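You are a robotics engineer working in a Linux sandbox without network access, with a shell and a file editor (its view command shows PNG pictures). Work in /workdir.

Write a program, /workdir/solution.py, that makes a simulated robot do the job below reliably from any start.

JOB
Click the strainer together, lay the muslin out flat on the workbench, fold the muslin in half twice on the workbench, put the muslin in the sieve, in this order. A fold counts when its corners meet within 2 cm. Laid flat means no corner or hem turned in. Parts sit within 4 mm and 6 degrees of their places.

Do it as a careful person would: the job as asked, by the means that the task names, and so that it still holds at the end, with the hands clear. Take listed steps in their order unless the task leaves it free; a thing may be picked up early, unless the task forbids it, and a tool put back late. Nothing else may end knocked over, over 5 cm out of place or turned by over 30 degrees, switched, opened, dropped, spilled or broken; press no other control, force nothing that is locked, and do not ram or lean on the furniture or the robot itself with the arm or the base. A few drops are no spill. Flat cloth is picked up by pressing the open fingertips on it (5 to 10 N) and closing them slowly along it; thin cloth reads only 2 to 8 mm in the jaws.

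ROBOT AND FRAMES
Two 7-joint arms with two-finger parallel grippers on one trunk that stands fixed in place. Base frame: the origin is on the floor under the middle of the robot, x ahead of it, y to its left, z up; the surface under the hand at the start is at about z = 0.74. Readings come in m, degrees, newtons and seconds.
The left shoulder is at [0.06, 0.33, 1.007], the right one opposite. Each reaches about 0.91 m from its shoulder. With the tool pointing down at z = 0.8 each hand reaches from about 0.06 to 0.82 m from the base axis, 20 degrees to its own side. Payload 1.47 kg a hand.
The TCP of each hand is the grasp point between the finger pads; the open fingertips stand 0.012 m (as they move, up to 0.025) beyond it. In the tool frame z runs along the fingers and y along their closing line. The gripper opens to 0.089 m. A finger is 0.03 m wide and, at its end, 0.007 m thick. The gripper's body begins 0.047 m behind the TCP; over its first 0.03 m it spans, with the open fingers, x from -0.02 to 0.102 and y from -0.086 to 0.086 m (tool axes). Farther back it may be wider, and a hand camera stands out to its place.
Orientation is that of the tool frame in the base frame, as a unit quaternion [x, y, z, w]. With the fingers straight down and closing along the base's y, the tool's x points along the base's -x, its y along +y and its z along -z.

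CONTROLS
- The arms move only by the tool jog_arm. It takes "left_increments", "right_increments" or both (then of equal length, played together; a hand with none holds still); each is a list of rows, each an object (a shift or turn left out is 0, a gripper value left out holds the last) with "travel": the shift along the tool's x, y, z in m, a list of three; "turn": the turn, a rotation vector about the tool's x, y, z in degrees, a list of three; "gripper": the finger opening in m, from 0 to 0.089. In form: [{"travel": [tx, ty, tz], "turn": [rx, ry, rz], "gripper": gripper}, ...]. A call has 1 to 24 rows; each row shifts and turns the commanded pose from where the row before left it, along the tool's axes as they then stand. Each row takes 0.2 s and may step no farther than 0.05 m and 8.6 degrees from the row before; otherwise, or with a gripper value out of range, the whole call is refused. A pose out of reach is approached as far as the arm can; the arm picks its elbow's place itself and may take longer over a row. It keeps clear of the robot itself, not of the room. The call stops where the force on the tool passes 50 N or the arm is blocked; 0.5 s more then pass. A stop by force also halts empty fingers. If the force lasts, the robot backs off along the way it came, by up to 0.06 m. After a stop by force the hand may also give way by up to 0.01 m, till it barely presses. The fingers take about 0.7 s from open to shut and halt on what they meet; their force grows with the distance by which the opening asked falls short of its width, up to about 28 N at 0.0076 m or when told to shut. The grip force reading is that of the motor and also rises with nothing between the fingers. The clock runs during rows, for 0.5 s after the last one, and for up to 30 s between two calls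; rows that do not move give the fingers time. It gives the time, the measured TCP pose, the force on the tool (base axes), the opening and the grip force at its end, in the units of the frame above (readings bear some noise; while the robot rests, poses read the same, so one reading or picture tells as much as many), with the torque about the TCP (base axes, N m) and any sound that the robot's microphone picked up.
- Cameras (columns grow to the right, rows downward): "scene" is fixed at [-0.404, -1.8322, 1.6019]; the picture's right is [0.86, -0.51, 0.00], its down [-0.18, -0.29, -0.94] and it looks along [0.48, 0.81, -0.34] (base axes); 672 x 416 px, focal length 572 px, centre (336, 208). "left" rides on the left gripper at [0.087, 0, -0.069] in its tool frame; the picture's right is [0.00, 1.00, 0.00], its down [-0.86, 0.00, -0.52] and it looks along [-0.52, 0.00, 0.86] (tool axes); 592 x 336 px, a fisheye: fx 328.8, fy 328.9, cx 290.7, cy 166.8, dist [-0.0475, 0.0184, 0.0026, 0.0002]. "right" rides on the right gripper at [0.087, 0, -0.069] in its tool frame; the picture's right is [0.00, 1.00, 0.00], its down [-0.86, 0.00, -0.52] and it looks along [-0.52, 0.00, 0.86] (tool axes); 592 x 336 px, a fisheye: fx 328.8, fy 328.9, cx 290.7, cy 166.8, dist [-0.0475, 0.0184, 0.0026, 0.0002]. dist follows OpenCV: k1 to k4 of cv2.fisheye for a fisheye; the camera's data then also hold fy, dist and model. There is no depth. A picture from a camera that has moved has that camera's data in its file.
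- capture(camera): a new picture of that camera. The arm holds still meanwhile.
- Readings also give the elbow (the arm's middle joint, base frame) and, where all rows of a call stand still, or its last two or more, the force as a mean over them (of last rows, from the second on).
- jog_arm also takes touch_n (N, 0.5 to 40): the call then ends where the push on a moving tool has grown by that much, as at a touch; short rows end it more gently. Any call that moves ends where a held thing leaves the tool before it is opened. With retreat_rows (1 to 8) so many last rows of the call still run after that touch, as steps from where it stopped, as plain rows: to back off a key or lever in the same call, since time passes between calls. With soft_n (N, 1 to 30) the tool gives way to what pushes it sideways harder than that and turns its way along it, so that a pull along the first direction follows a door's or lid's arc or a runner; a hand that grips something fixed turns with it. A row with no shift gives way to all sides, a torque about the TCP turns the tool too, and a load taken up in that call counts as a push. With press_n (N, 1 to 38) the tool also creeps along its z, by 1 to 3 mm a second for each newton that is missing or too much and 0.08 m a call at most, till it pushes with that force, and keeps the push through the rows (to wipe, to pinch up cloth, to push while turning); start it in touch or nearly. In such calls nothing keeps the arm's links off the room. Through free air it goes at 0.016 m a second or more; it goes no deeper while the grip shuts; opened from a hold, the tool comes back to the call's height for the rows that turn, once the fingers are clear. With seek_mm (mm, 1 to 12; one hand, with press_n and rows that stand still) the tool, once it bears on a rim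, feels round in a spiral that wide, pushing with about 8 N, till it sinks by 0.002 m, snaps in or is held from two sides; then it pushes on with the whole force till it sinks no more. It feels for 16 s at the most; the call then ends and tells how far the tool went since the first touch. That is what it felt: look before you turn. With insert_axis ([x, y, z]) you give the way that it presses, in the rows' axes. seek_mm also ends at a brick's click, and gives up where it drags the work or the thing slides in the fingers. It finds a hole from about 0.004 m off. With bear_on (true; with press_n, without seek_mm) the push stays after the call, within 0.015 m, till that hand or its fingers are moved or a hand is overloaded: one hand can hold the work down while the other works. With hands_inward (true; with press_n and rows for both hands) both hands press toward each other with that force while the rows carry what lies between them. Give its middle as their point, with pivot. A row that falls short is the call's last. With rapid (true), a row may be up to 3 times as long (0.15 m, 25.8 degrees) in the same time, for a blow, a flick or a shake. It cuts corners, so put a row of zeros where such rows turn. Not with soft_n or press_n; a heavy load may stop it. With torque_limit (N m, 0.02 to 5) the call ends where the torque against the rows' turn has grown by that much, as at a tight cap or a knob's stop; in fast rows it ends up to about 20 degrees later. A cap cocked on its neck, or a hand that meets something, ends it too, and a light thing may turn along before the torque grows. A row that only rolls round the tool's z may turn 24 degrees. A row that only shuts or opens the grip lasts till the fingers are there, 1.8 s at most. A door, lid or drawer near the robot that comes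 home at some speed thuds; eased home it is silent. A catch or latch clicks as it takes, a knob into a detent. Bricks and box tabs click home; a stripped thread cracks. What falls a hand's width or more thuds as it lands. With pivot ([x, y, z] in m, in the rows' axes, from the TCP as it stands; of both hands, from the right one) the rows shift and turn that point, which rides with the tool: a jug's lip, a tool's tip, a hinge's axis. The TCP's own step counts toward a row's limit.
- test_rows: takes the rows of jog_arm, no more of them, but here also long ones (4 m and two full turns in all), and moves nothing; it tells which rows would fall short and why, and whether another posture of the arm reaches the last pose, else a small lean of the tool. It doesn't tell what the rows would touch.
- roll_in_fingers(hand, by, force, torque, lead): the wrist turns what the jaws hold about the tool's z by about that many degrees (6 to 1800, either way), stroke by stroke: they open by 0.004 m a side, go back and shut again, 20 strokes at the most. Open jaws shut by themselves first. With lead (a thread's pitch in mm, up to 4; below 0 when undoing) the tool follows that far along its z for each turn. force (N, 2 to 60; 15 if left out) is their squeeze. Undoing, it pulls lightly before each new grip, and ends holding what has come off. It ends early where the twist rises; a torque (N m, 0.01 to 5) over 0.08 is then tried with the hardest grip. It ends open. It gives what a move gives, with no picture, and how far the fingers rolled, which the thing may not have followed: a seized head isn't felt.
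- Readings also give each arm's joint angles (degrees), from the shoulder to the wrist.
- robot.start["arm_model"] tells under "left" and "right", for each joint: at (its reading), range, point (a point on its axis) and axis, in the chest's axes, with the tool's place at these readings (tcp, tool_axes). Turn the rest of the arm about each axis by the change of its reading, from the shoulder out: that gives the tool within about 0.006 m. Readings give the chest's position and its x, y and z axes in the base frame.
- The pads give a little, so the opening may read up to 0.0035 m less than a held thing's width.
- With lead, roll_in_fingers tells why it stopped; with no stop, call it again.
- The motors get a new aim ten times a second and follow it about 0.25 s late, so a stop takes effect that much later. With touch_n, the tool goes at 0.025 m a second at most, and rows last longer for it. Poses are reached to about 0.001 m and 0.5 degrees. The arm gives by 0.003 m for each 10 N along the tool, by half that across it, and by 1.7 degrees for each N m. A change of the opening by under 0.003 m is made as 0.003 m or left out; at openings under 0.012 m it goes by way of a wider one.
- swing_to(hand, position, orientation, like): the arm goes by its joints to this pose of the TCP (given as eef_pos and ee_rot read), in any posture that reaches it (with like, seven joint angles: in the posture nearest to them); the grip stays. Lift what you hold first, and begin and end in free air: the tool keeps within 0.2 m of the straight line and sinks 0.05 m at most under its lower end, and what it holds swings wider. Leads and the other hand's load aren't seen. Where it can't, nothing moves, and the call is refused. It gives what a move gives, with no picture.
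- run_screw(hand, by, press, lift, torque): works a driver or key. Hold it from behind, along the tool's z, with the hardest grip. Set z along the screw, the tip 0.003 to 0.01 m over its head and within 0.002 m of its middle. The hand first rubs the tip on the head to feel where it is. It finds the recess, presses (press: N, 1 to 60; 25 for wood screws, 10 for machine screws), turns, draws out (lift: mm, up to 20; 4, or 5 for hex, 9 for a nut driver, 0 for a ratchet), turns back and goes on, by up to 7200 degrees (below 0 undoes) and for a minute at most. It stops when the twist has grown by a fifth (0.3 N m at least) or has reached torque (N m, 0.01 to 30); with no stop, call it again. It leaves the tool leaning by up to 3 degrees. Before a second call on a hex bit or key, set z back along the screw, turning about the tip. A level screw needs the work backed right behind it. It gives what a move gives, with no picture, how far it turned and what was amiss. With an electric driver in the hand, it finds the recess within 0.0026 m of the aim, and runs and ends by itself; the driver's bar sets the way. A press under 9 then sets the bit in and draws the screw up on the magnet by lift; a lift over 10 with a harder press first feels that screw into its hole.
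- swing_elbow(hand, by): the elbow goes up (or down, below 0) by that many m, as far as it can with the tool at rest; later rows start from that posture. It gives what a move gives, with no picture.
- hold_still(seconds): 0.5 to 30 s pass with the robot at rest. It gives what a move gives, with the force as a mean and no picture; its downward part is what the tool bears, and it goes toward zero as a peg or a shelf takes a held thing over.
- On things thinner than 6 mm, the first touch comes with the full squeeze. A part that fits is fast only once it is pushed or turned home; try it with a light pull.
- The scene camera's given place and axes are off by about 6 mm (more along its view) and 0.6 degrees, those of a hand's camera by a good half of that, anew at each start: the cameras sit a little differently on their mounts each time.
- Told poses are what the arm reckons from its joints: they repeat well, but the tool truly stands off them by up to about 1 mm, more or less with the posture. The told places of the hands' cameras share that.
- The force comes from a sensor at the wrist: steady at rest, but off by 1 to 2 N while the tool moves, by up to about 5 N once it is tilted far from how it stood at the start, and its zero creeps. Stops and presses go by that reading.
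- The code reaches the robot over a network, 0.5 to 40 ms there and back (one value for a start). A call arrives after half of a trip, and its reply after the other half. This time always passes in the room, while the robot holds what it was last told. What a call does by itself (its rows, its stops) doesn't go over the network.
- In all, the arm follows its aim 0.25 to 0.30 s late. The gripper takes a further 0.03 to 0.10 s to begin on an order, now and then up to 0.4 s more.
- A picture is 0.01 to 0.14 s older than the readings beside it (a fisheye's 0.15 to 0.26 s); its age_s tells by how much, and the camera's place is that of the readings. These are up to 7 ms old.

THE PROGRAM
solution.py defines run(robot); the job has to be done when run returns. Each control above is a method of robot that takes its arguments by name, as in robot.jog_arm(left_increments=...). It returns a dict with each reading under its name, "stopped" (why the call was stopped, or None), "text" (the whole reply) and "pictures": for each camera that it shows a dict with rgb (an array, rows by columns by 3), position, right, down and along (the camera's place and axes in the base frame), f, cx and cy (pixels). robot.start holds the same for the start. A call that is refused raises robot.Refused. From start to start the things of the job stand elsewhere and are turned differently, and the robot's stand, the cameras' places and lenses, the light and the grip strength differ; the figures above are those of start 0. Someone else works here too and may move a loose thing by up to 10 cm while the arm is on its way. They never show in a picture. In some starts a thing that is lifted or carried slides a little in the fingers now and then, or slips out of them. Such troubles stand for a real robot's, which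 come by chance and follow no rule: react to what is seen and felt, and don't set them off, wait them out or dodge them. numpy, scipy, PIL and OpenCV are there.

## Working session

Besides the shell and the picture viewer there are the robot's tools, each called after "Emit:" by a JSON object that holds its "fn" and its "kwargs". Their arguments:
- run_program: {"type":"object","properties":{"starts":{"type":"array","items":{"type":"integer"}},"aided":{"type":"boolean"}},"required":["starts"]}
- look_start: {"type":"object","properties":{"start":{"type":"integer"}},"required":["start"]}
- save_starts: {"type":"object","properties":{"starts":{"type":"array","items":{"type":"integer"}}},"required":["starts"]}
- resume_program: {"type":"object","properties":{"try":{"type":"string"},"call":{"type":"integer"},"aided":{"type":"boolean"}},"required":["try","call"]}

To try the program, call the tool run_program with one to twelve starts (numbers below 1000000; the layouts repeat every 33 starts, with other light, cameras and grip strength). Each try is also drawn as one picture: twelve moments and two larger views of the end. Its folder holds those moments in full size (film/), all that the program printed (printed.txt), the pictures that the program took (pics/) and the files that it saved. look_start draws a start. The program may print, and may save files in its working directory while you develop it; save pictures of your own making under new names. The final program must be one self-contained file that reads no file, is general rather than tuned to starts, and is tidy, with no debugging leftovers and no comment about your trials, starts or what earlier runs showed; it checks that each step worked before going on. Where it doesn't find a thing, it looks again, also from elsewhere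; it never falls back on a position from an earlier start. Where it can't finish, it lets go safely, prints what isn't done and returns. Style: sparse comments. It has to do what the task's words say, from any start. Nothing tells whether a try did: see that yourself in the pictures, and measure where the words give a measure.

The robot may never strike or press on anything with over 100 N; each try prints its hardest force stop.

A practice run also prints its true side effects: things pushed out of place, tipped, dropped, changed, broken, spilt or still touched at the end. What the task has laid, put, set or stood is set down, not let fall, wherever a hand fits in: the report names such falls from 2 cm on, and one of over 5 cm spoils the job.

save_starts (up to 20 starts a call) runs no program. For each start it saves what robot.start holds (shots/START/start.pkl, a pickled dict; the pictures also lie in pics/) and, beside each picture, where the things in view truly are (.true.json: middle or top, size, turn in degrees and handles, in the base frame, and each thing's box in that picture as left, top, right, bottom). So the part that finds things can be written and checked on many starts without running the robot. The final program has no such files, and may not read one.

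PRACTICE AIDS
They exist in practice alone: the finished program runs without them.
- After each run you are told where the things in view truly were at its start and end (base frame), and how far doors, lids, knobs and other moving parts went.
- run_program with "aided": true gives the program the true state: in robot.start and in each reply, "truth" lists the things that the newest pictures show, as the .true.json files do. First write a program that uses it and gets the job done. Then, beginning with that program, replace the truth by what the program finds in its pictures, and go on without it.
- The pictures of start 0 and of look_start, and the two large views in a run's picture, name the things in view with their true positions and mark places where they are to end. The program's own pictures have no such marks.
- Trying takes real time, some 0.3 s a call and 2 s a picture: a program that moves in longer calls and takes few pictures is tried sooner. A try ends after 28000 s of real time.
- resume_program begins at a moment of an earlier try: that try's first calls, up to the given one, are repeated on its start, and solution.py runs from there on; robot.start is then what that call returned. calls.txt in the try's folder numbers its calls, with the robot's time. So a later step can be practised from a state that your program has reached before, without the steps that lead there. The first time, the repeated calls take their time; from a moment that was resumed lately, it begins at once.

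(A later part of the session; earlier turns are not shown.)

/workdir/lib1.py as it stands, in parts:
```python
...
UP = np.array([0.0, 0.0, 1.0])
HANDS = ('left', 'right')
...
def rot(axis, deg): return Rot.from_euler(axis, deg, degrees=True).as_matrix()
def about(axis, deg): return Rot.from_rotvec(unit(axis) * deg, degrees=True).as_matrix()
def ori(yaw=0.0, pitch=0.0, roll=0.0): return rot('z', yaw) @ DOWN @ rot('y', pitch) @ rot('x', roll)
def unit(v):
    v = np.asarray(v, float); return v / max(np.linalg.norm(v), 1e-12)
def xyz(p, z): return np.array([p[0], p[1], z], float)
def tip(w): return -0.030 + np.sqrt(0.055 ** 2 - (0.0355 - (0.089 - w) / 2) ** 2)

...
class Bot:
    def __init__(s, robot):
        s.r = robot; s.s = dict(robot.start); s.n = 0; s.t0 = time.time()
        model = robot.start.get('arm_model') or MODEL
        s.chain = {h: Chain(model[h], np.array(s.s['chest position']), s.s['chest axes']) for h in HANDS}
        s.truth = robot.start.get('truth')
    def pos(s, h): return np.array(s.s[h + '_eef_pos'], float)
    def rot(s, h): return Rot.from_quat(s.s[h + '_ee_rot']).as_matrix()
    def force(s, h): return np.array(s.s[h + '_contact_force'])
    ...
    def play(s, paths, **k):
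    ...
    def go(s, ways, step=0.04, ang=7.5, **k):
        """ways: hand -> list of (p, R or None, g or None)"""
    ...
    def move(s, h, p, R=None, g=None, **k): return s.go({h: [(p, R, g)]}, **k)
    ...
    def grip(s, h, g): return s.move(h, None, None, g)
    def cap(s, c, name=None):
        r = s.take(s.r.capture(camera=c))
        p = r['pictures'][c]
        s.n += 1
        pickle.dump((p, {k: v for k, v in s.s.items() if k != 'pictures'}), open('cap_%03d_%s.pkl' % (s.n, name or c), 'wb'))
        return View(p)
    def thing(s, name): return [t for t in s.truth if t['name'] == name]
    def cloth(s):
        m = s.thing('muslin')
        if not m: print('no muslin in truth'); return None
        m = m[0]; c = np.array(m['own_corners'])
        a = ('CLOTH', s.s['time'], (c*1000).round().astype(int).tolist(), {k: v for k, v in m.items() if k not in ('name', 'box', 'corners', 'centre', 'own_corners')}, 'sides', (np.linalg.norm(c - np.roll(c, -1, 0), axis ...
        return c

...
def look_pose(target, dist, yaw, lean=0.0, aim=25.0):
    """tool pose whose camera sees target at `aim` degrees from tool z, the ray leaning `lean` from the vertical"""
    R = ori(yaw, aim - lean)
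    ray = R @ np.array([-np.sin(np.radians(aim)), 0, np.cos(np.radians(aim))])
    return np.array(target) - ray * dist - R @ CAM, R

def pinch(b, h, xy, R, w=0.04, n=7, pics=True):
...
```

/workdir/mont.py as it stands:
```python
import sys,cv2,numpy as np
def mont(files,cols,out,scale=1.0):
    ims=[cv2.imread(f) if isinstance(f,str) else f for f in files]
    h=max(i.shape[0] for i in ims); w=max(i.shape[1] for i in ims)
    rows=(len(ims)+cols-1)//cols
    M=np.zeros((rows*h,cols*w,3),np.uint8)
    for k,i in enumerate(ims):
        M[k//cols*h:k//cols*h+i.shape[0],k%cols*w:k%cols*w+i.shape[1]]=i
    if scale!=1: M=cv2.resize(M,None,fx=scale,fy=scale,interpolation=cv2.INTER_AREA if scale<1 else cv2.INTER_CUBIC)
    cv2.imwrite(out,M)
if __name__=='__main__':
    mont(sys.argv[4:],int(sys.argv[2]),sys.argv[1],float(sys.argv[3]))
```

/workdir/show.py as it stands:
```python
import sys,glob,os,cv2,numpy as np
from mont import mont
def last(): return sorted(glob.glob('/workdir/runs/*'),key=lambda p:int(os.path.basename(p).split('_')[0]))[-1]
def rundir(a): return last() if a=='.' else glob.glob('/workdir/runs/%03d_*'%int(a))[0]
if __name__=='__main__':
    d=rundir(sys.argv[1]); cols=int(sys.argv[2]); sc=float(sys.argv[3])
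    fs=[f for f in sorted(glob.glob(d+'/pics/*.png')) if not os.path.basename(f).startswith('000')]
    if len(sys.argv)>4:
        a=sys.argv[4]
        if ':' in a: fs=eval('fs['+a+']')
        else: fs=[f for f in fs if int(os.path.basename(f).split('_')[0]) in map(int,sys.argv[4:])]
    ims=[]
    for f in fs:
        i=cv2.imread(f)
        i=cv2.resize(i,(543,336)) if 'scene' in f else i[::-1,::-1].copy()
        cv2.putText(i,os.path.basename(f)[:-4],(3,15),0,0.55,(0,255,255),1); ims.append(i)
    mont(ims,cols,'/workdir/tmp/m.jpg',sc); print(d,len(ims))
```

View /workdir/tmp/m.jpg

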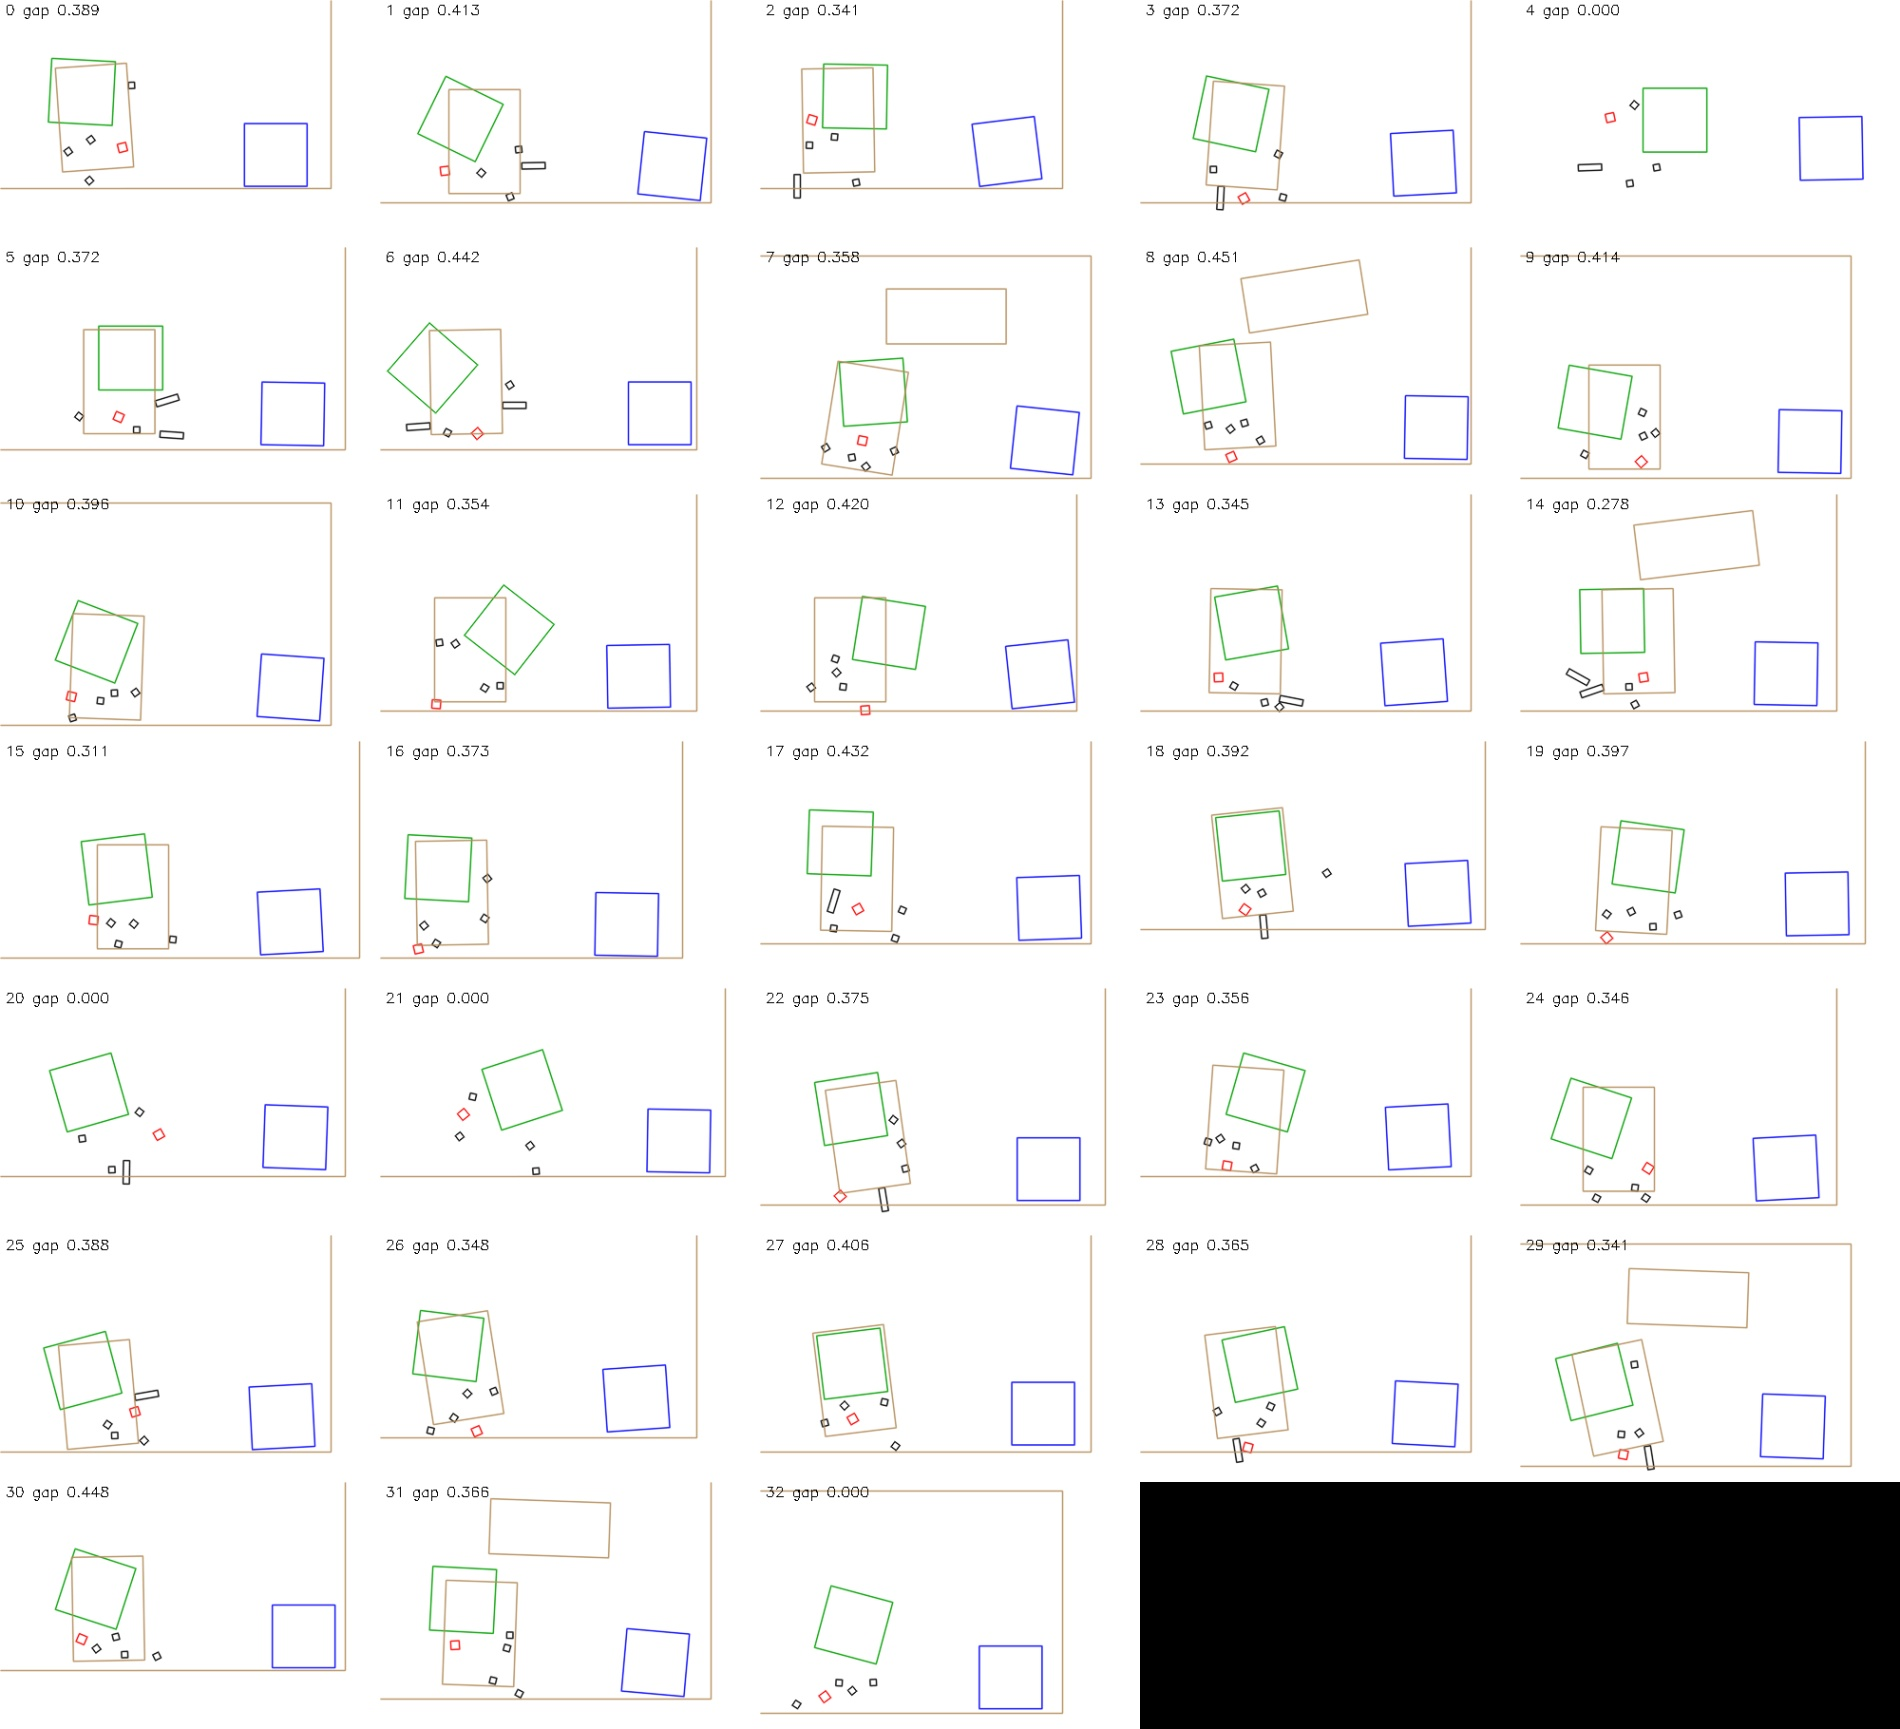

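```bash
cd /workdir && cat > e2.py <<'E'
def run(robot):
    b = Bot(robot)
    b.cap('right')
    c = b.cloth()
    b.move('right', [0.45, -0.2, 0.95], ori(-90))
    xy = c[3][:2] + np.array([0.018, -0.018])
    b.move('left', xyz(xy, 0.95), ori(60))
    b.move('left', xyz(xy, 0.9), ori(135))
    pinch(b, 'left', xy, ori(135), 0.025)
    b.move('left', [0.42, 0.14, 0.80], step=0.02)
    b.cap('left'); c = b.cloth()
    xy = c[2][:2] + np.array([0.0, 0.02])
    pinch(b, 'right', xy, ori(-100), 0.025)
    b.go({'left': [([0.45, 0.13, 0.85], ori(135)), ([0.5, 0.13, 1.1], ori(135))], 'right': [([0.45, -0.11, 0.85], ori(-135)), ([0.5, -0.11, 1.1], ori(-135))]}, step=0.025)
    b.cap('scene'); b.cloth()
    for d in (0.01, 0.02, 0.025):
        b.go({'left': [([0.5, 0.13 + d, 1.1],)], 'right': [([0.5, -0.11 - d, 1.1],)]}, step=0.005)
        print(d, b.force('left'), b.force('right'))
    b.cap('scene'); b.cloth(); b.cap('left')
    L = about([0, 1, 0], -20)
    b.go({'left': [([0.66, 0.15, 1.09], L @ ori(135))], 'right': [([0.66, -0.13, 1.09], L @ ori(-135))]}, step=0.015)
    b.cap('scene'); b.cloth()
    b.go({'left': [([0.64, 0.17, 1.03], L @ ori(135)), ([0.42, 0.17, 0.82], ori(135)), ([0.38, 0.17, 0.78], ori(135))], 'right': [([0.64, -0.11, 1.03], L @ ori(-135)), ([0.42, -0.11, 0.82], ori(-135)), ([0.38, -0.11, 0.78], ori(-135))]}, step=0.02)
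    b.cap('scene'); b.cloth()
E
python3 - <<'E'
s=open('/workdir/lib1.py').read()
s=s.replace("s.r = robot; s.s = dict(robot.start); s.n = 0; s.t0 = time.time()","s.r = robot; s.s = dict(robot.start); s.n = 0; s.t0 = time.time()\n        if 'left_eef_pos' not in s.s: s.s.update(robot.hold_still(seconds=0.5))")
open('/workdir/lib1.py','w').write(s)
E
cat lib1.py e2.py > solution.py
```

```text
(no output)
```

Emit:
{"fn": "resume_program", "kwargs": {"try": "007_start7", "call": 19, "aided": true}}

```text
start 7: the program ran to its end; ended at 71 s after 27 calls; force stops 0; side effects: strain cloth is still touched; picture: runs/008_start7/film.png
truly, at the start (base frame, m): catch basin middle [0.373, -0.278, 0.758], turned -96.0 degrees; mesh tray middle [0.542, 0.324, 0.773], turned -176.0 degrees; drain plug middle [0.372, 0.362, 0.766], turned 169.0 degrees; stand leg middle [0.347, 0.491, 0.79], turned -60.0 degrees; stand leg middle [0.313, 0.399, 0.79], turned -170.0 degrees; stand leg middle [0.281, 0.35, 0.79], turned -53.0 degrees; stand leg middle [0.336, 0.25, 0.79], turned 113.0 degrees; muslin middle [0.611, -0.288, 0.76], its own corners [[0.703, -0.225, 0.741], [0.667, -0.337, 0.741], [0.616, -0.435, 0.761], [0.49, -0.223, 0.759]], 33% lying open; workbench top [0.63, 0.3, 0.74], turned -90.0 degrees; sieve top [0.542, 0.324, 0.767], turned -176.0 degrees; strainer board middle [0.451, 0.353, 0.751], turned -99.0 degrees; strainer leaflet middle [0.808, 0.068, 0.873], turned -90.0 degrees
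truly, at the end (base frame, m): catch basin middle [0.373, -0.278, 0.758], turned -96.0 degrees; mesh tray middle [0.542, 0.324, 0.773], turned -176.0 degrees; drain plug middle [0.372, 0.362, 0.766], turned 169.0 degrees; stand leg middle [0.347, 0.491, 0.79], turned -60.0 degrees; stand leg middle [0.313, 0.399, 0.79], turned -170.0 degrees; stand leg middle [0.281, 0.35, 0.79], turned -53.0 degrees; stand leg middle [0.336, 0.25, 0.79], turned 113.0 degrees; muslin middle [0.565, -0.099, 0.757], its own corners [[0.531, 0.0, 0.742], [0.669, -0.157, 0.741], [0.374, -0.115, 0.77], [0.655, -0.118, 0.741]], 26% lying open; workbench top [0.63, 0.3, 0.74], turned -90.0 degrees; sieve top [0.542, 0.324, 0.767], turned -176.0 degrees; strainer board middle [0.451, 0.353, 0.751], turned -99.0 degrees; strainer leaflet middle [0.808, 0.068, 0.873], turned -90.0 degrees
CLOTH 29.2 [[639, -6, 741], [577, -104, 741], [477, -143, 772], [364, 135, 743]] {'top_z': 0.793, 'lies_open': 0.43} sides [116 112 301 309] 0.0888 0.0888
CLOTH 47.0 [[639, -6, 742], [577, -104, 741], [476, -144, 771], [362, 136, 741]] {'top_z': 0.793, 'lies_open': 0.42} sides [116 113 304 311] 0.0 0.0888
CLOTH 48.2 [[639, -6, 742], [577, -104, 741], [477, -144, 771], [361, 138, 742]] {'top_z': 0.793, 'lies_open': 0.43} sides [116 112 306 313] 0.0 0.0888
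CLOTH 56.2 [[639, -6, 742], [576, -105, 741], [477, -132, 757], [358, 133, 741]] {'top_z': 0.792, 'lies_open': 0.43} sides [117 104 291 314] 0.0 0.0019
CLOTH 60.0 [[614, 32, 741], [489, -136, 786], [494, -116, 1086], [472, -138, 762]] {'top_z': 1.086, 'lies_open': 0.18} sides [214 301 325 222] 0.0 0.0019
0.01 [ 0.1 -0.1 -0.2] [ 0.   0.2 -0.3]
0.02 [-0.1 -0.2 -0.1] [ 0.1  0.2 -0.2]
0.025 [ 0.  -0.1 -0.3] [ 0.1  0.2 -0.2]
CLOTH 63.3 [[605, 34, 741], [486, -166, 793], [493, -141, 1091], [481, -162, 766]] {'top_z': 1.091, 'lies_open': 0.19} sides [238 299 326 233] 0.0 0.0019
CLOTH 66.0 [[554, 0, 741], [727, -158, 786], [657, -137, 1079], [714, -156, 764]] {'top_z': 1.079, 'lies_open': 0.18} sides [239 302 321 225] 0.0 0.0019
CLOTH 71.2 [[531, 0, 742], [669, -157, 741], [374, -115, 770], [655, -118, 741]] {'top_z': 0.803, 'lies_open': 0.26} sides [209 299 283 171] 0.0 0.0019
```

```bash
cd /workdir && python3 show.py . 3 0.9
```

```text
/workdir/runs/008_start7 12
```

View /workdir/tmp/m.jpg

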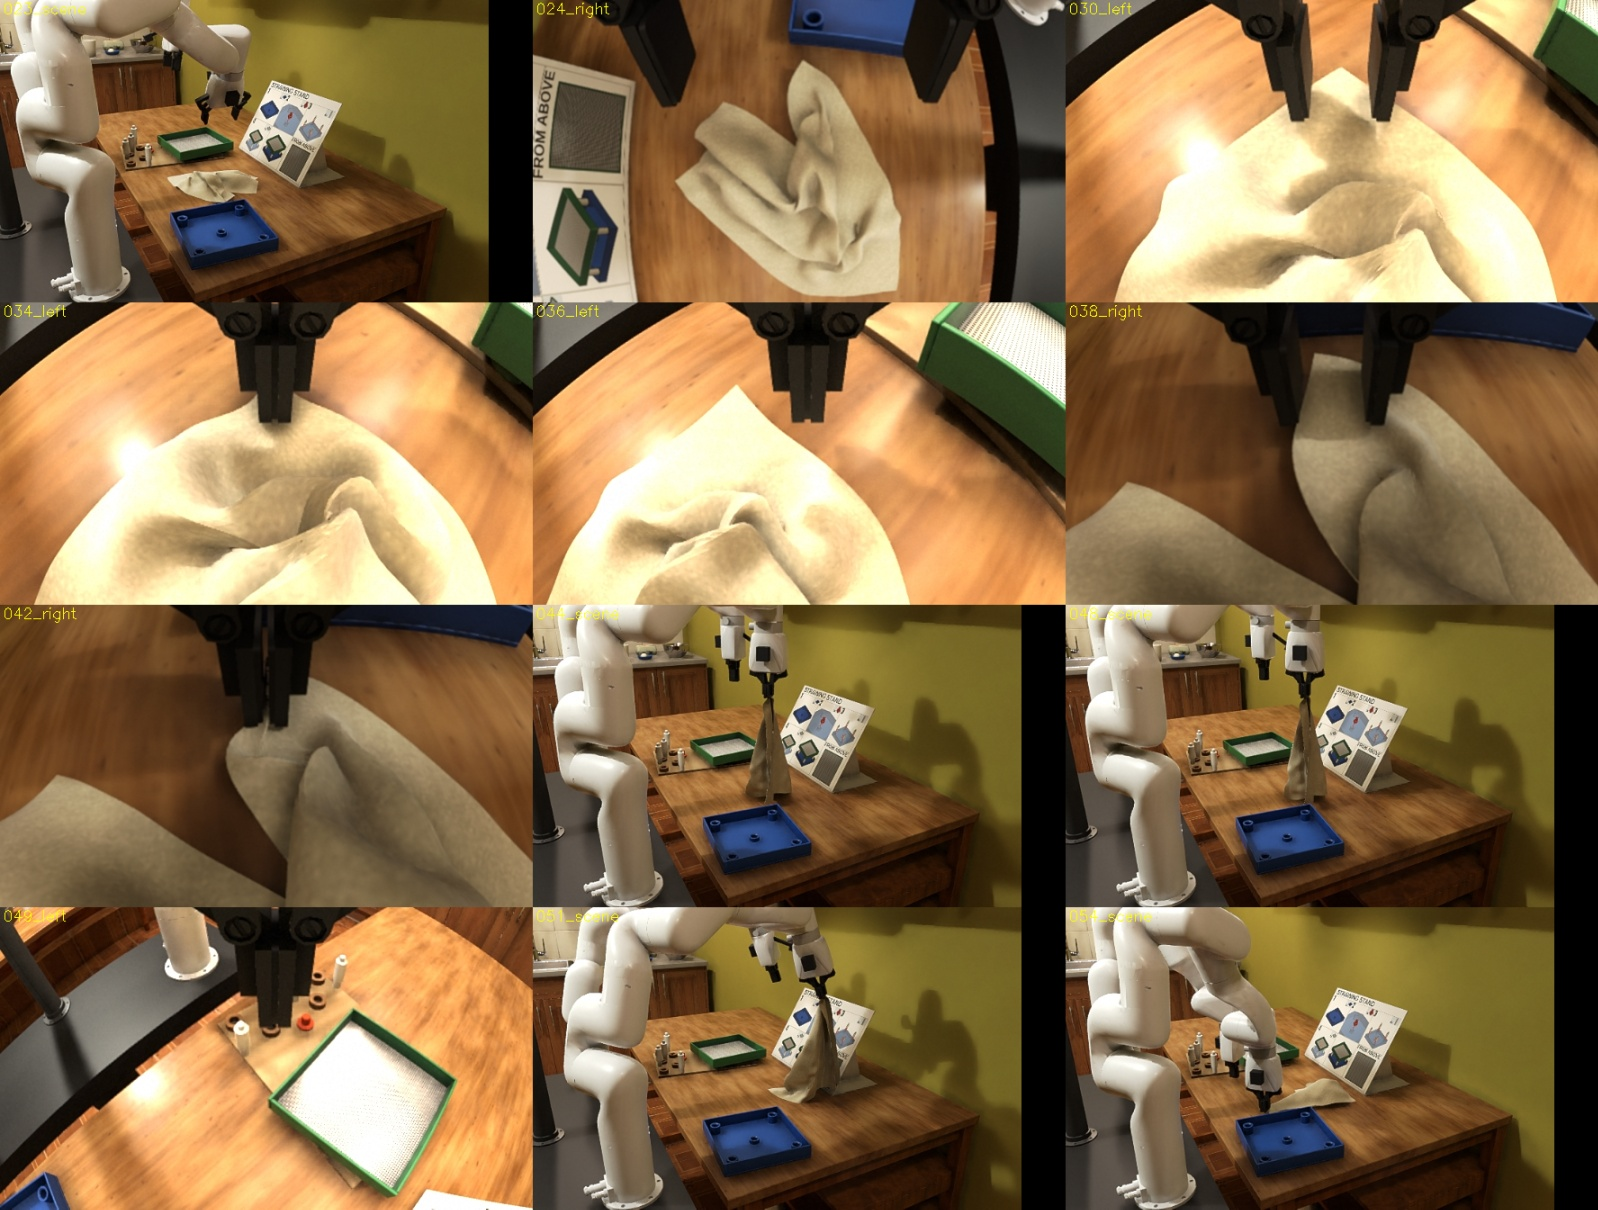

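```bash
cd /workdir && python3 - <<'E'
s=open('e2.py').read()
s=s.replace("""    pinch(b, 'left', xy, ori(135), 0.025)
""","""    for w in (0.035, 0.045, 0.055):
        pinch(b, 'left', xy, ori(135), w)
        if b.s['left_opening'] > 0.001: break
        b.move('left', b.pos('left') + UP * 0.03)
""").replace("ori(-100), 0.025","ori(-100), 0.035")
open('e2.py','w').write(s)
E
cat lib1.py e2.py > solution.py; grep -A4 '!!' runs/008_start7/log.txt | cut -c1-200 | head -20
```

```text
   !! ["stopped in row 6 (left hand): the force on the tool changed by as much as was asked; the commanded pose now lies on the row's line, as far along as the tool got"]
   left at [0.3823 0.1167 0.7662] err [ 0.3 -0.3 11.3] [-0.1 -0.2  0. ] [ 24   8   9 146  -3  26  -9] F [0.0, 0.2, 0.7] g 0.0248 0.1 t 38.9 wall 13
   left at [0.3833 0.1159 0.7654] err [ 1.  -0.8 -0.8] [0.1 0.5 0. ] [ 24   9   9 146  -3  25 -10] F [-0.3, -1.0, 5.7] g 0.0 10.6 t 47.0 wall 29
CLOTH 47.0 [[639, -6, 742], [577, -104, 741], [476, -144, 771], [362, 136, 741]] {'top_z': 0.793, 'lies_open': 0.42} sides [116 113 304 311] 0.0 0.0888
   left at [0.4181 0.1416 0.7965] err [-1.9  1.6 -3.5] [-0.1 -0.2  0.1] [ 20   6   7 142  -1  32 -16] F [-0.1, -0.2, 0.0] g 0.0 10.7 t 48.2 wall 33
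--
   !! ["stopped in row 6 (right hand): the force on the tool changed by as much as was asked; the commanded pose now lies on the row's line, as far along as the tool got"]
   right at [ 0.4776 -0.1241  0.7667] err [ 0.6 -0.1 11.8] [ 0.2 -0.  -0. ] [ 31  19  -4 130   3  31 -56] F [0.1, -0.2, 0.9] g 0.0256 0.0 t 51.7 wall 42
   right at [ 0.4786 -0.123   0.766 ] err [ 1.   1.1 -0.7] [-0.7  0.3 -0.2] [ 31  19  -4 130   3  30 -56] F [-0.7, 0.2, 6.9] g 0.0019 23.4 t 56.2 wall 55
CLOTH 56.2 [[639, -6, 742], [576, -105, 741], [477, -132, 757], [358, 133, 741]] {'top_z': 0.792, 'lies_open': 0.43} sides [117 104 291 314] 0.0 0.0019
   left at [0.5007 0.1303 1.0994] err [ 0.7  0.3 -0.6] [0. 0. 0.] [ 18   1   6  94   0  85 -20] F [0.3, -0.1, -0.4] g 0.0 10.5 t 60.0 wall 71
```

Emit:
{"fn": "resume_program", "kwargs": {"try": "007_start7", "call": 19, "aided": true}}

```text
start 7: the program ran to its end; ended at 81 s after 33 calls; force stops 0; side effects: strain cloth is still touched; picture: runs/009_start7/film.png
truly, at the start (base frame, m): catch basin middle [0.373, -0.278, 0.758], turned -96.0 degrees; mesh tray middle [0.542, 0.324, 0.773], turned -176.0 degrees; drain plug middle [0.372, 0.362, 0.766], turned 169.0 degrees; stand leg middle [0.347, 0.491, 0.79], turned -60.0 degrees; stand leg middle [0.313, 0.399, 0.79], turned -170.0 degrees; stand leg middle [0.281, 0.35, 0.79], turned -53.0 degrees; stand leg middle [0.336, 0.25, 0.79], turned 113.0 degrees; muslin middle [0.611, -0.288, 0.76], its own corners [[0.703, -0.225, 0.741], [0.667, -0.337, 0.741], [0.616, -0.435, 0.761], [0.49, -0.223, 0.759]], 33% lying open; workbench top [0.63, 0.3, 0.74], turned -90.0 degrees; sieve top [0.542, 0.324, 0.767], turned -176.0 degrees; strainer board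 middle [0.451, 0.353, 0.751], turned -99.0 degrees; strainer leaflet middle [0.808, 0.068, 0.873], turned -90.0 degrees
truly, at the end (base frame, m): catch basin middle [0.373, -0.278, 0.758], turned -96.0 degrees; mesh tray middle [0.542, 0.324, 0.773], turned -176.0 degrees; drain plug middle [0.372, 0.362, 0.766], turned 169.0 degrees; stand leg middle [0.347, 0.491, 0.79], turned -60.0 degrees; stand leg middle [0.313, 0.399, 0.79], turned -170.0 degrees; stand leg middle [0.281, 0.35, 0.79], turned -53.0 degrees; stand leg middle [0.336, 0.25, 0.79], turned 113.0 degrees; muslin middle [0.523, 0.033, 0.747], its own corners [[0.682, 0.193, 0.746], [0.677, -0.1, 0.741], [0.364, -0.132, 0.76], [0.366, 0.191, 0.766]], 82% lying open; workbench top [0.63, 0.3, 0.74], turned -90.0 degrees; sieve top [0.542, 0.324, 0.767], turned -176.0 degrees; strainer board middle [0.451, 0.353, 0.751], turned -99.0 degrees; strainer leaflet middle [0.808, 0.068, 0.873], turned -90.0 degrees
CLOTH 29.2 [[639, -6, 741], [577, -104, 741], [477, -143, 772], [364, 135, 743]] {'top_z': 0.793, 'lies_open': 0.43} sides [116 112 301 309] 0.0888 0.0888
CLOTH 43.1 [[640, -3, 743], [577, -104, 741], [464, -146, 770], [363, 138, 741]] {'top_z': 0.793, 'lies_open': 0.42} sides [119 124 303 311] 0.0 0.0888
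CLOTH 51.6 [[640, 6, 744], [577, -104, 741], [448, -146, 768], [366, 134, 755]] {'top_z': 0.791, 'lies_open': 0.42} sides [127 138 292 303] 0.0019 0.0888
CLOTH 52.8 [[640, 4, 742], [576, -105, 741], [411, -131, 772], [401, 159, 786]] {'top_z': 0.791, 'lies_open': 0.42} sides [126 170 291 288] 0.0019 0.0888
CLOTH 65.7 [[640, 4, 742], [576, -105, 741], [407, -141, 745], [401, 159, 786]] {'top_z': 0.79, 'lies_open': 0.41} sides [126 173 303 288] 0.0019 0.0019
CLOTH 69.6 [[527, 162, 778], [534, -110, 784], [477, -132, 1074], [481, 148, 1089]] {'top_z': 1.089, 'lies_open': 0.18} sides [272 296 280 315] 0.0019 0.0019
0.01 [-0.1 -0.1 -0.2] [ 0.   0.2 -0.1]
0.02 [ 0.1 -5.4 -0.3] [-0.2  5.4 -0.2]
0.025 [  0.5 -13.3  -0.2] [-0.4 13.  -0.1]
CLOTH 72.8 [[515, 157, 777], [515, -130, 789], [477, -151, 1078], [480, 167, 1089]] {'top_z': 1.089, 'lies_open': 0.12} sides [287 292 318 314] 0.0019 0.0019
CLOTH 75.6 [[697, 154, 768], [683, -135, 787], [646, -151, 1061], [646, 167, 1071]] {'top_z': 1.082, 'lies_open': 0.14} sides [290 277 318 308] 0.0019 0.0019
CLOTH 80.8 [[682, 193, 746], [677, -100, 741], [364, -132, 760], [366, 191, 766]] {'top_z': 0.777, 'lies_open': 0.82} sides [293 315 323 317] 0.0019 0.0019
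```

```bash
cd /workdir && python3 show.py . 3 0.8 2:
```

```text
/workdir/runs/009_start7 12
```

View /workdir/tmp/m.jpg

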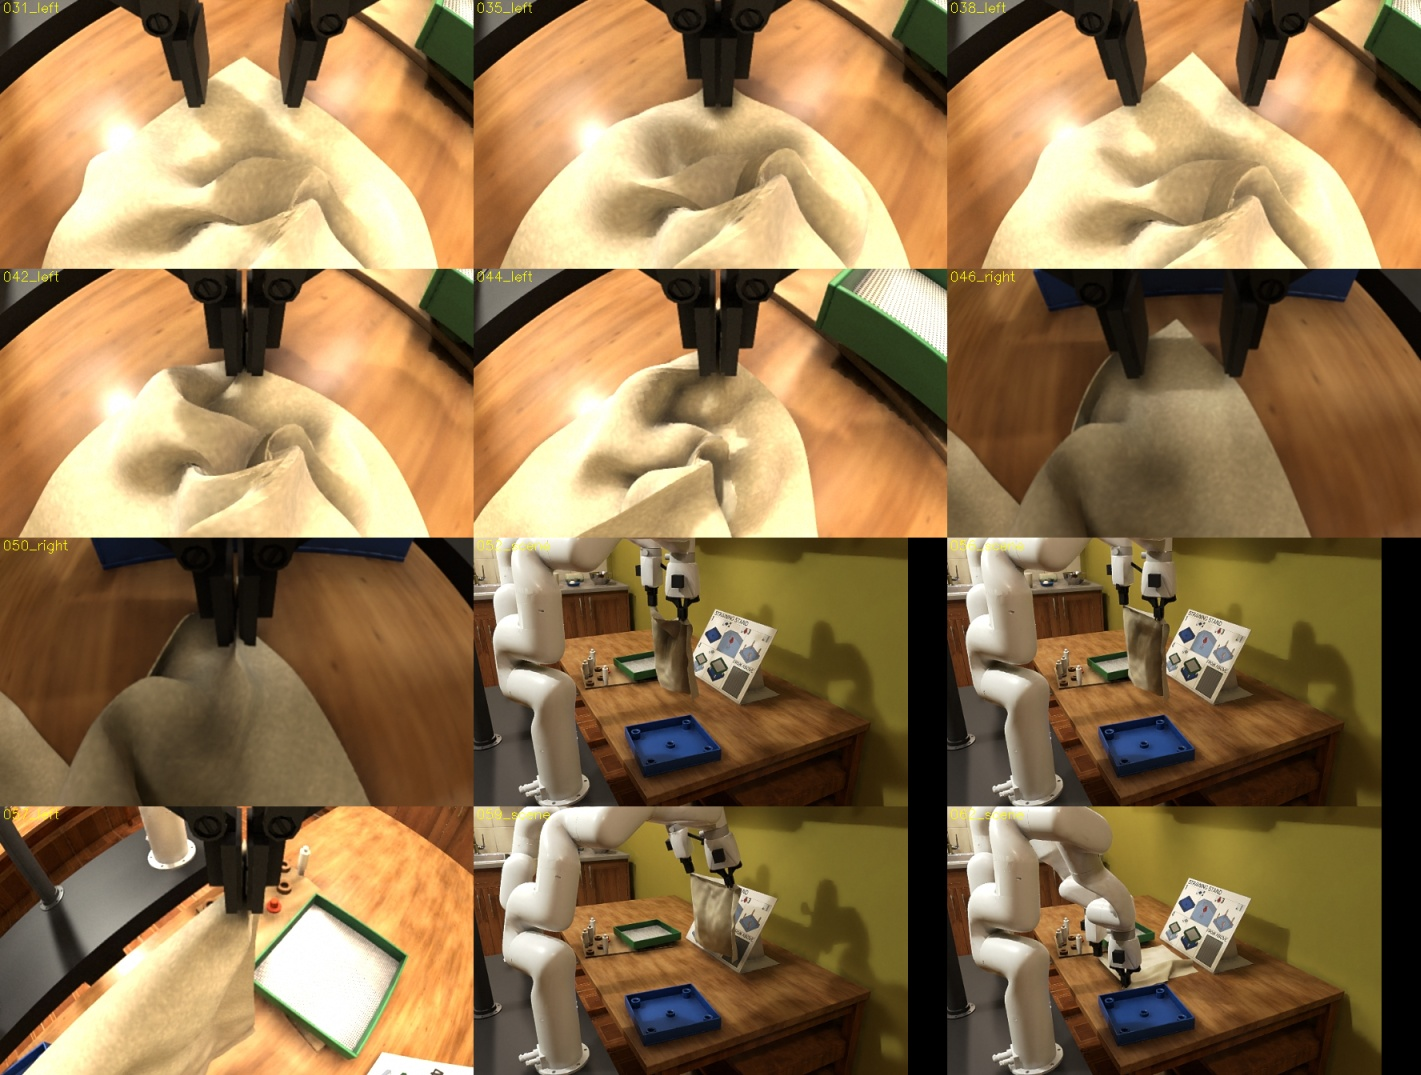

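```bash
cd /workdir && tail -2 runs/009_start7/calls.txt; cat > e2.py <<'E'
def run(robot):
    b = Bot(robot)
    b.go({'left': [([0.30, 0.15, 0.78],), ([0.30, 0.15, 0.770],)], 'right': [([0.30, -0.125, 0.78],), ([0.30, -0.125, 0.770],)]}, step=0.02)
    b.go({h: [(None, None, 0.045)] for h in HANDS})
    b.cap('right'); b.cloth()
    b.go({h: [(b.pos(h) + UP * 0.15, None, 0.045)] for h in HANDS})
    b.move('left', [0.35, 0.35, 1.0], ori(135), 0.089)
    b.move('right', *look_pose([0.46, 0.02, 0.74], 0.42, -90, 0), 0.089); b.cap('right'); b.cloth(); b.cap('scene')
E
cat lib1.py e2.py > solution.py
```

```text
51 80.8 s jog_arm
52 80.8 s capture
```

Emit:
{"fn": "resume_program", "kwargs": {"try": "009_start7", "call": 52, "aided": true}}

```text
start 7: the program ran to its end; ended at 90 s after 8 calls; force stops 0; side effects: none; picture: runs/010_start7/film.png
truly, at the start (base frame, m): catch basin middle [0.373, -0.278, 0.758], turned -96.0 degrees; mesh tray middle [0.542, 0.324, 0.773], turned -176.0 degrees; drain plug middle [0.372, 0.362, 0.766], turned 169.0 degrees; stand leg middle [0.347, 0.491, 0.79], turned -60.0 degrees; stand leg middle [0.313, 0.399, 0.79], turned -170.0 degrees; stand leg middle [0.281, 0.35, 0.79], turned -53.0 degrees; stand leg middle [0.336, 0.25, 0.79], turned 113.0 degrees; muslin middle [0.611, -0.288, 0.76], its own corners [[0.703, -0.225, 0.741], [0.667, -0.337, 0.741], [0.616, -0.435, 0.761], [0.49, -0.223, 0.759]], 33% lying open; workbench top [0.63, 0.3, 0.74], turned -90.0 degrees; sieve top [0.542, 0.324, 0.767], turned -176.0 degrees; strainer board middle [0.451, 0.353, 0.751], turned -99.0 degrees; strainer leaflet middle [0.808, 0.068, 0.873], turned -90.0 degrees
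truly, at the end (base frame, m): catch basin middle [0.373, -0.28, 0.758], turned -96.0 degrees; mesh tray middle [0.542, 0.324, 0.773], turned -176.0 degrees; drain plug middle [0.372, 0.362, 0.766], turned 169.0 degrees; stand leg middle [0.347, 0.491, 0.79], turned -60.0 degrees; stand leg middle [0.313, 0.399, 0.79], turned -170.0 degrees; stand leg middle [0.281, 0.35, 0.79], turned -53.0 degrees; stand leg middle [0.336, 0.25, 0.79], turned 113.0 degrees; muslin middle [0.443, 0.02, 0.742], its own corners [[0.596, 0.194, 0.741], [0.613, -0.134, 0.741], [0.281, -0.146, 0.742], [0.268, 0.167, 0.742]], 95% lying open; workbench top [0.63, 0.3, 0.74], turned -90.0 degrees; sieve top [0.542, 0.324, 0.767], turned -176.0 degrees; strainer board middle [0.451, 0.353, 0.751], turned -99.0 degrees; strainer leaflet middle [0.808, 0.068, 0.873], turned -90.0 degrees
CLOTH 85.0 [[596, 194, 741], [613, -134, 741], [281, -146, 742], [268, 167, 742]] {'top_z': 0.75, 'lies_open': 0.95} sides [328 332 313 329] 0.0451 0.0451
CLOTH 90.1 [[596, 194, 741], [613, -134, 741], [281, -146, 742], [268, 167, 742]] {'top_z': 0.75, 'lies_open': 0.95} sides [328 332 313 329] 0.0888 0.0883
```

```bash
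cd /workdir && python3 show.py . 3 1 1:
```

```text
/workdir/runs/010_start7 3
```

View /workdir/tmp/m.jpg

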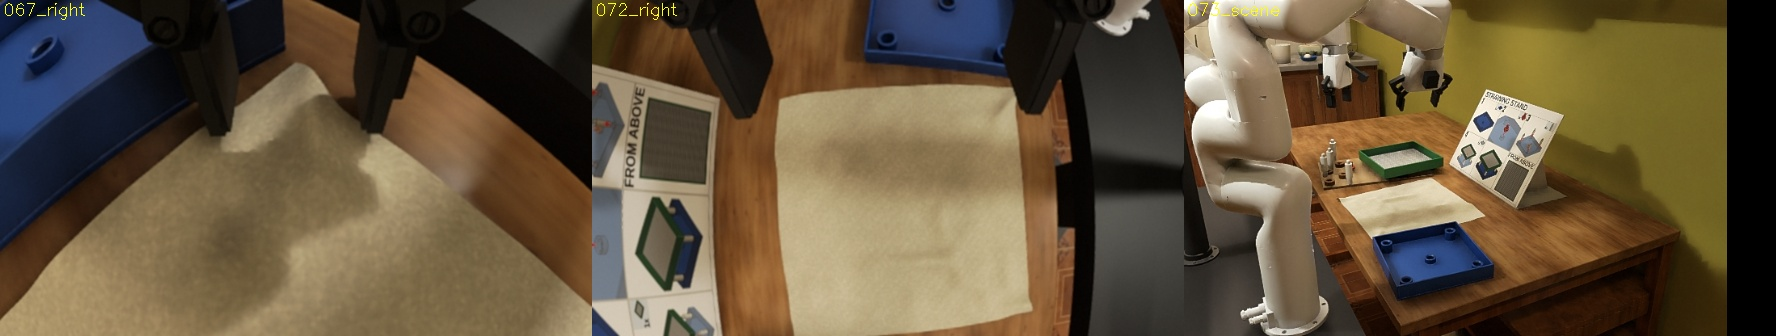

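```bash
cd /workdir && tail -1 runs/010_start7/calls.txt; cat > e2.py <<'E'
def pinch2(b, h, xy, R, w, n, rows):
    z = R[:, 2]
    b.go({h: [(xyz(xy, 0.74) - z * (tip(w) + 0.03), R, w), (xyz(xy, 0.74) - z * (tip(w) + 0.006), R, w)]})
    b.move(h, xyz(xy, 0.74) - z * (tip(w) - 0.01), R, w, touch_n=3, step=0.002)
    P, R = b.pos(h), b.rot(h)
    b.play({h: [(P, R, w)] * 3 + [(P, R, g) for g in np.linspace(w, 0, rows+1)[1:]] + [(P, R, 0)] * 2}, press_n=n)

def run(robot):
    b = Bot(robot)
    b.cap('right'); c = b.cloth()
    h = 'right'
    tests = [('perp', 25, 45, 7, 8), ('perp', 25, 45, 10, 14), ('perp', 25, 55, 7, 14), ('perp', 25, 45, 5, 14),
             ('along', 25, 40, 7, 12), ('along', 18, 50, 7, 14), ('along', 12, 40, 7, 12),
             ('edge', (27, 15), 40, 7, 12), ('edge', (15, 15), 50, 7, 14), ('edge', (10, 15), 35, 7, 10), ('edge', (32, 15), 50, 7, 14), ('perp', 25, 35, 7, 10)]
    for kind, off, w, n, rows in tests:
        C = c[1][:2]; e1 = unit(c[0][:2] - C); e2 = unit(c[2][:2] - C); bis = unit(e1 + e2)
        if kind == 'perp': xy = C + bis * off / 1000; yaw = np.degrees(np.arctan2(-bis[1], -bis[0]))
        if kind == 'along': xy = C + bis * off / 1000; yaw = np.degrees(np.arctan2(-bis[1], -bis[0])) - 90
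        if kind == 'edge': xy = C + (e2 * off[0] + e1 * off[1]) / 1000; yaw = np.degrees(np.arctan2(-e1[1], -e1[0]))
        b.move(h, xyz(xy, 0.82), ori(yaw), w / 1000)
        pinch2(b, h, xy, ori(yaw), w / 1000, n, rows)
        g = b.s[h + '_opening']
        P = b.pos(h)
        b.move(h, P + UP * 0.03); b.cap(h); c1 = np.array(b.thing('muslin')[0]['own_corners'])
        rel = b.rot(h).T @ (c1[1] - b.pos(h))
        b.move(h, P + UP * 0.004); b.grip(h, w / 1000); b.move(h, P + UP * 0.05); b.cap(h)
        c2 = np.array(b.thing('muslin')[0]['own_corners'])
        print(kind, off, w, n, rows, '-> g', g, 'corner in tool', (rel * 1000).round(), 'moved', ((c2 - c)[:, :2] * 1000).round().astype(int).tolist(), b.thing('muslin')[0]['lies_open'])
        c = c2
E
cat lib1.py e2.py > solution.py
```

```text
60 90.1 s capture
```

Emit:
{"fn": "resume_program", "kwargs": {"try": "010_start7", "call": 60, "aided": true}}

```text
start 7: the program ran to its end; ended at 276 s after 121 calls; force stops 0; side effects: none; picture: runs/011_start7/film.png
truly, at the start (base frame, m): catch basin middle [0.373, -0.278, 0.758], turned -96.0 degrees; mesh tray middle [0.542, 0.324, 0.773], turned -176.0 degrees; drain plug middle [0.372, 0.362, 0.766], turned 169.0 degrees; stand leg middle [0.347, 0.491, 0.79], turned -60.0 degrees; stand leg middle [0.313, 0.399, 0.79], turned -170.0 degrees; stand leg middle [0.281, 0.35, 0.79], turned -53.0 degrees; stand leg middle [0.336, 0.25, 0.79], turned 113.0 degrees; muslin middle [0.611, -0.288, 0.76], its own corners [[0.703, -0.225, 0.741], [0.667, -0.337, 0.741], [0.616, -0.435, 0.761], [0.49, -0.223, 0.759]], 33% lying open; workbench top [0.63, 0.3, 0.74], turned -90.0 degrees; sieve top [0.542, 0.324, 0.767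], turned -176.0 degrees; strainer board middle [0.451, 0.353, 0.751], turned -99.0 degrees; strainer leaflet middle [0.808, 0.068, 0.873], turned -90.0 degrees
truly, at the end (base frame, m): catch basin middle [0.373, -0.28, 0.758], turned -96.0 degrees; mesh tray middle [0.542, 0.324, 0.773], turned -176.0 degrees; drain plug middle [0.372, 0.362, 0.766], turned 169.0 degrees; stand leg middle [0.347, 0.491, 0.79], turned -60.0 degrees; stand leg middle [0.313, 0.399, 0.79], turned -170.0 degrees; stand leg middle [0.281, 0.35, 0.79], turned -53.0 degrees; stand leg middle [0.336, 0.25, 0.79], turned 113.0 degrees; muslin middle [0.545, -0.02, 0.743], its own corners [[0.701, 0.143, 0.741], [0.695, -0.135, 0.741], [0.398, -0.171, 0.741], [0.366, 0.131, 0.741]], 88% lying open; sieve top [0.542, 0.324, 0.767], turned -176.0 degrees; strainer leaflet middle [0.808, 0.068, 0.873], turned -90.0 degrees; strainer board middle [0.451, 0.353, 0.751], turned -99.0 degrees
CLOTH 90.1 [[596, 194, 741], [613, -134, 741], [281, -146, 742], [268, 167, 742]] {'top_z': 0.75, 'lies_open': 0.95} sides [328 332 313 329] 0.0888 0.0883
perp 25 45 7 8 -> g 0.0012 corner in tool [-25.   1.  36.] moved [[14, -12], [14, -3], [19, -15], [8, -1]] 0.94
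perp 25 45 10 14 -> g 0.0019 corner in tool [-19.   0.  11.] moved [[7, -5], [7, 3], [14, -2], [7, -7]] 0.92
perp 25 55 7 14 -> g 0.0024 corner in tool [-9. -0. -3.] moved [[10, -9], [1, 11], [13, -1], [9, -3]] 0.89
perp 25 45 5 14 -> g 0.0048 corner in tool [-15.  -0. -11.] moved [[11, -19], [16, 26], [18, -2], [10, -2]] 0.83
along 25 40 7 12 -> g 0.0019 corner in tool [ 2. -0. 24.] moved [[13, -8], [-4, 8], [-7, 1], [13, 0]] 0.85
along 18 50 7 14 -> g 0.0016 corner in tool [-4.  0. 25.] moved [[23, -14], [-5, 2], [-2, 0], [26, 3]] 0.85
along 12 40 7 12 -> g 0.0024 corner in tool [-2. -0. 24.] moved [[13, -13], [6, -7], [0, 0], [14, 2]] 0.85
edge (27, 15) 40 7 12 -> g 0.0 corner in tool [-31.  43.  50.] moved [[0, 1], [10, -30], [-4, 1], [0, 0]] 0.87
edge (15, 15) 50 7 14 -> g 0.0053 corner in tool [-18.   1. -23.] moved [[9, 6], [23, -33], [17, -2], [8, -10]] 0.89
edge (10, 15) 35 7 10 -> g 0.0065 corner in tool [-22.  19.  51.] moved [[0, 12], [8, -8], [10, -1], [0, -2]] 0.9
edge (32, 15) 50 7 14 -> g 0.0024 corner in tool [-6.  3. 42.] moved [[1, 13], [-4, 14], [20, -2], [0, -9]] 0.91
perp 25 35 7 10 -> g 0.0076 corner in tool [-16.   4.  43.] moved [[4, -3], [10, 16], [19, -2], [3, -7]] 0.88
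```

```bash
cd /workdir && python3 show.py . 4 0.7 2:
```

```text
/workdir/runs/011_start7 24
```

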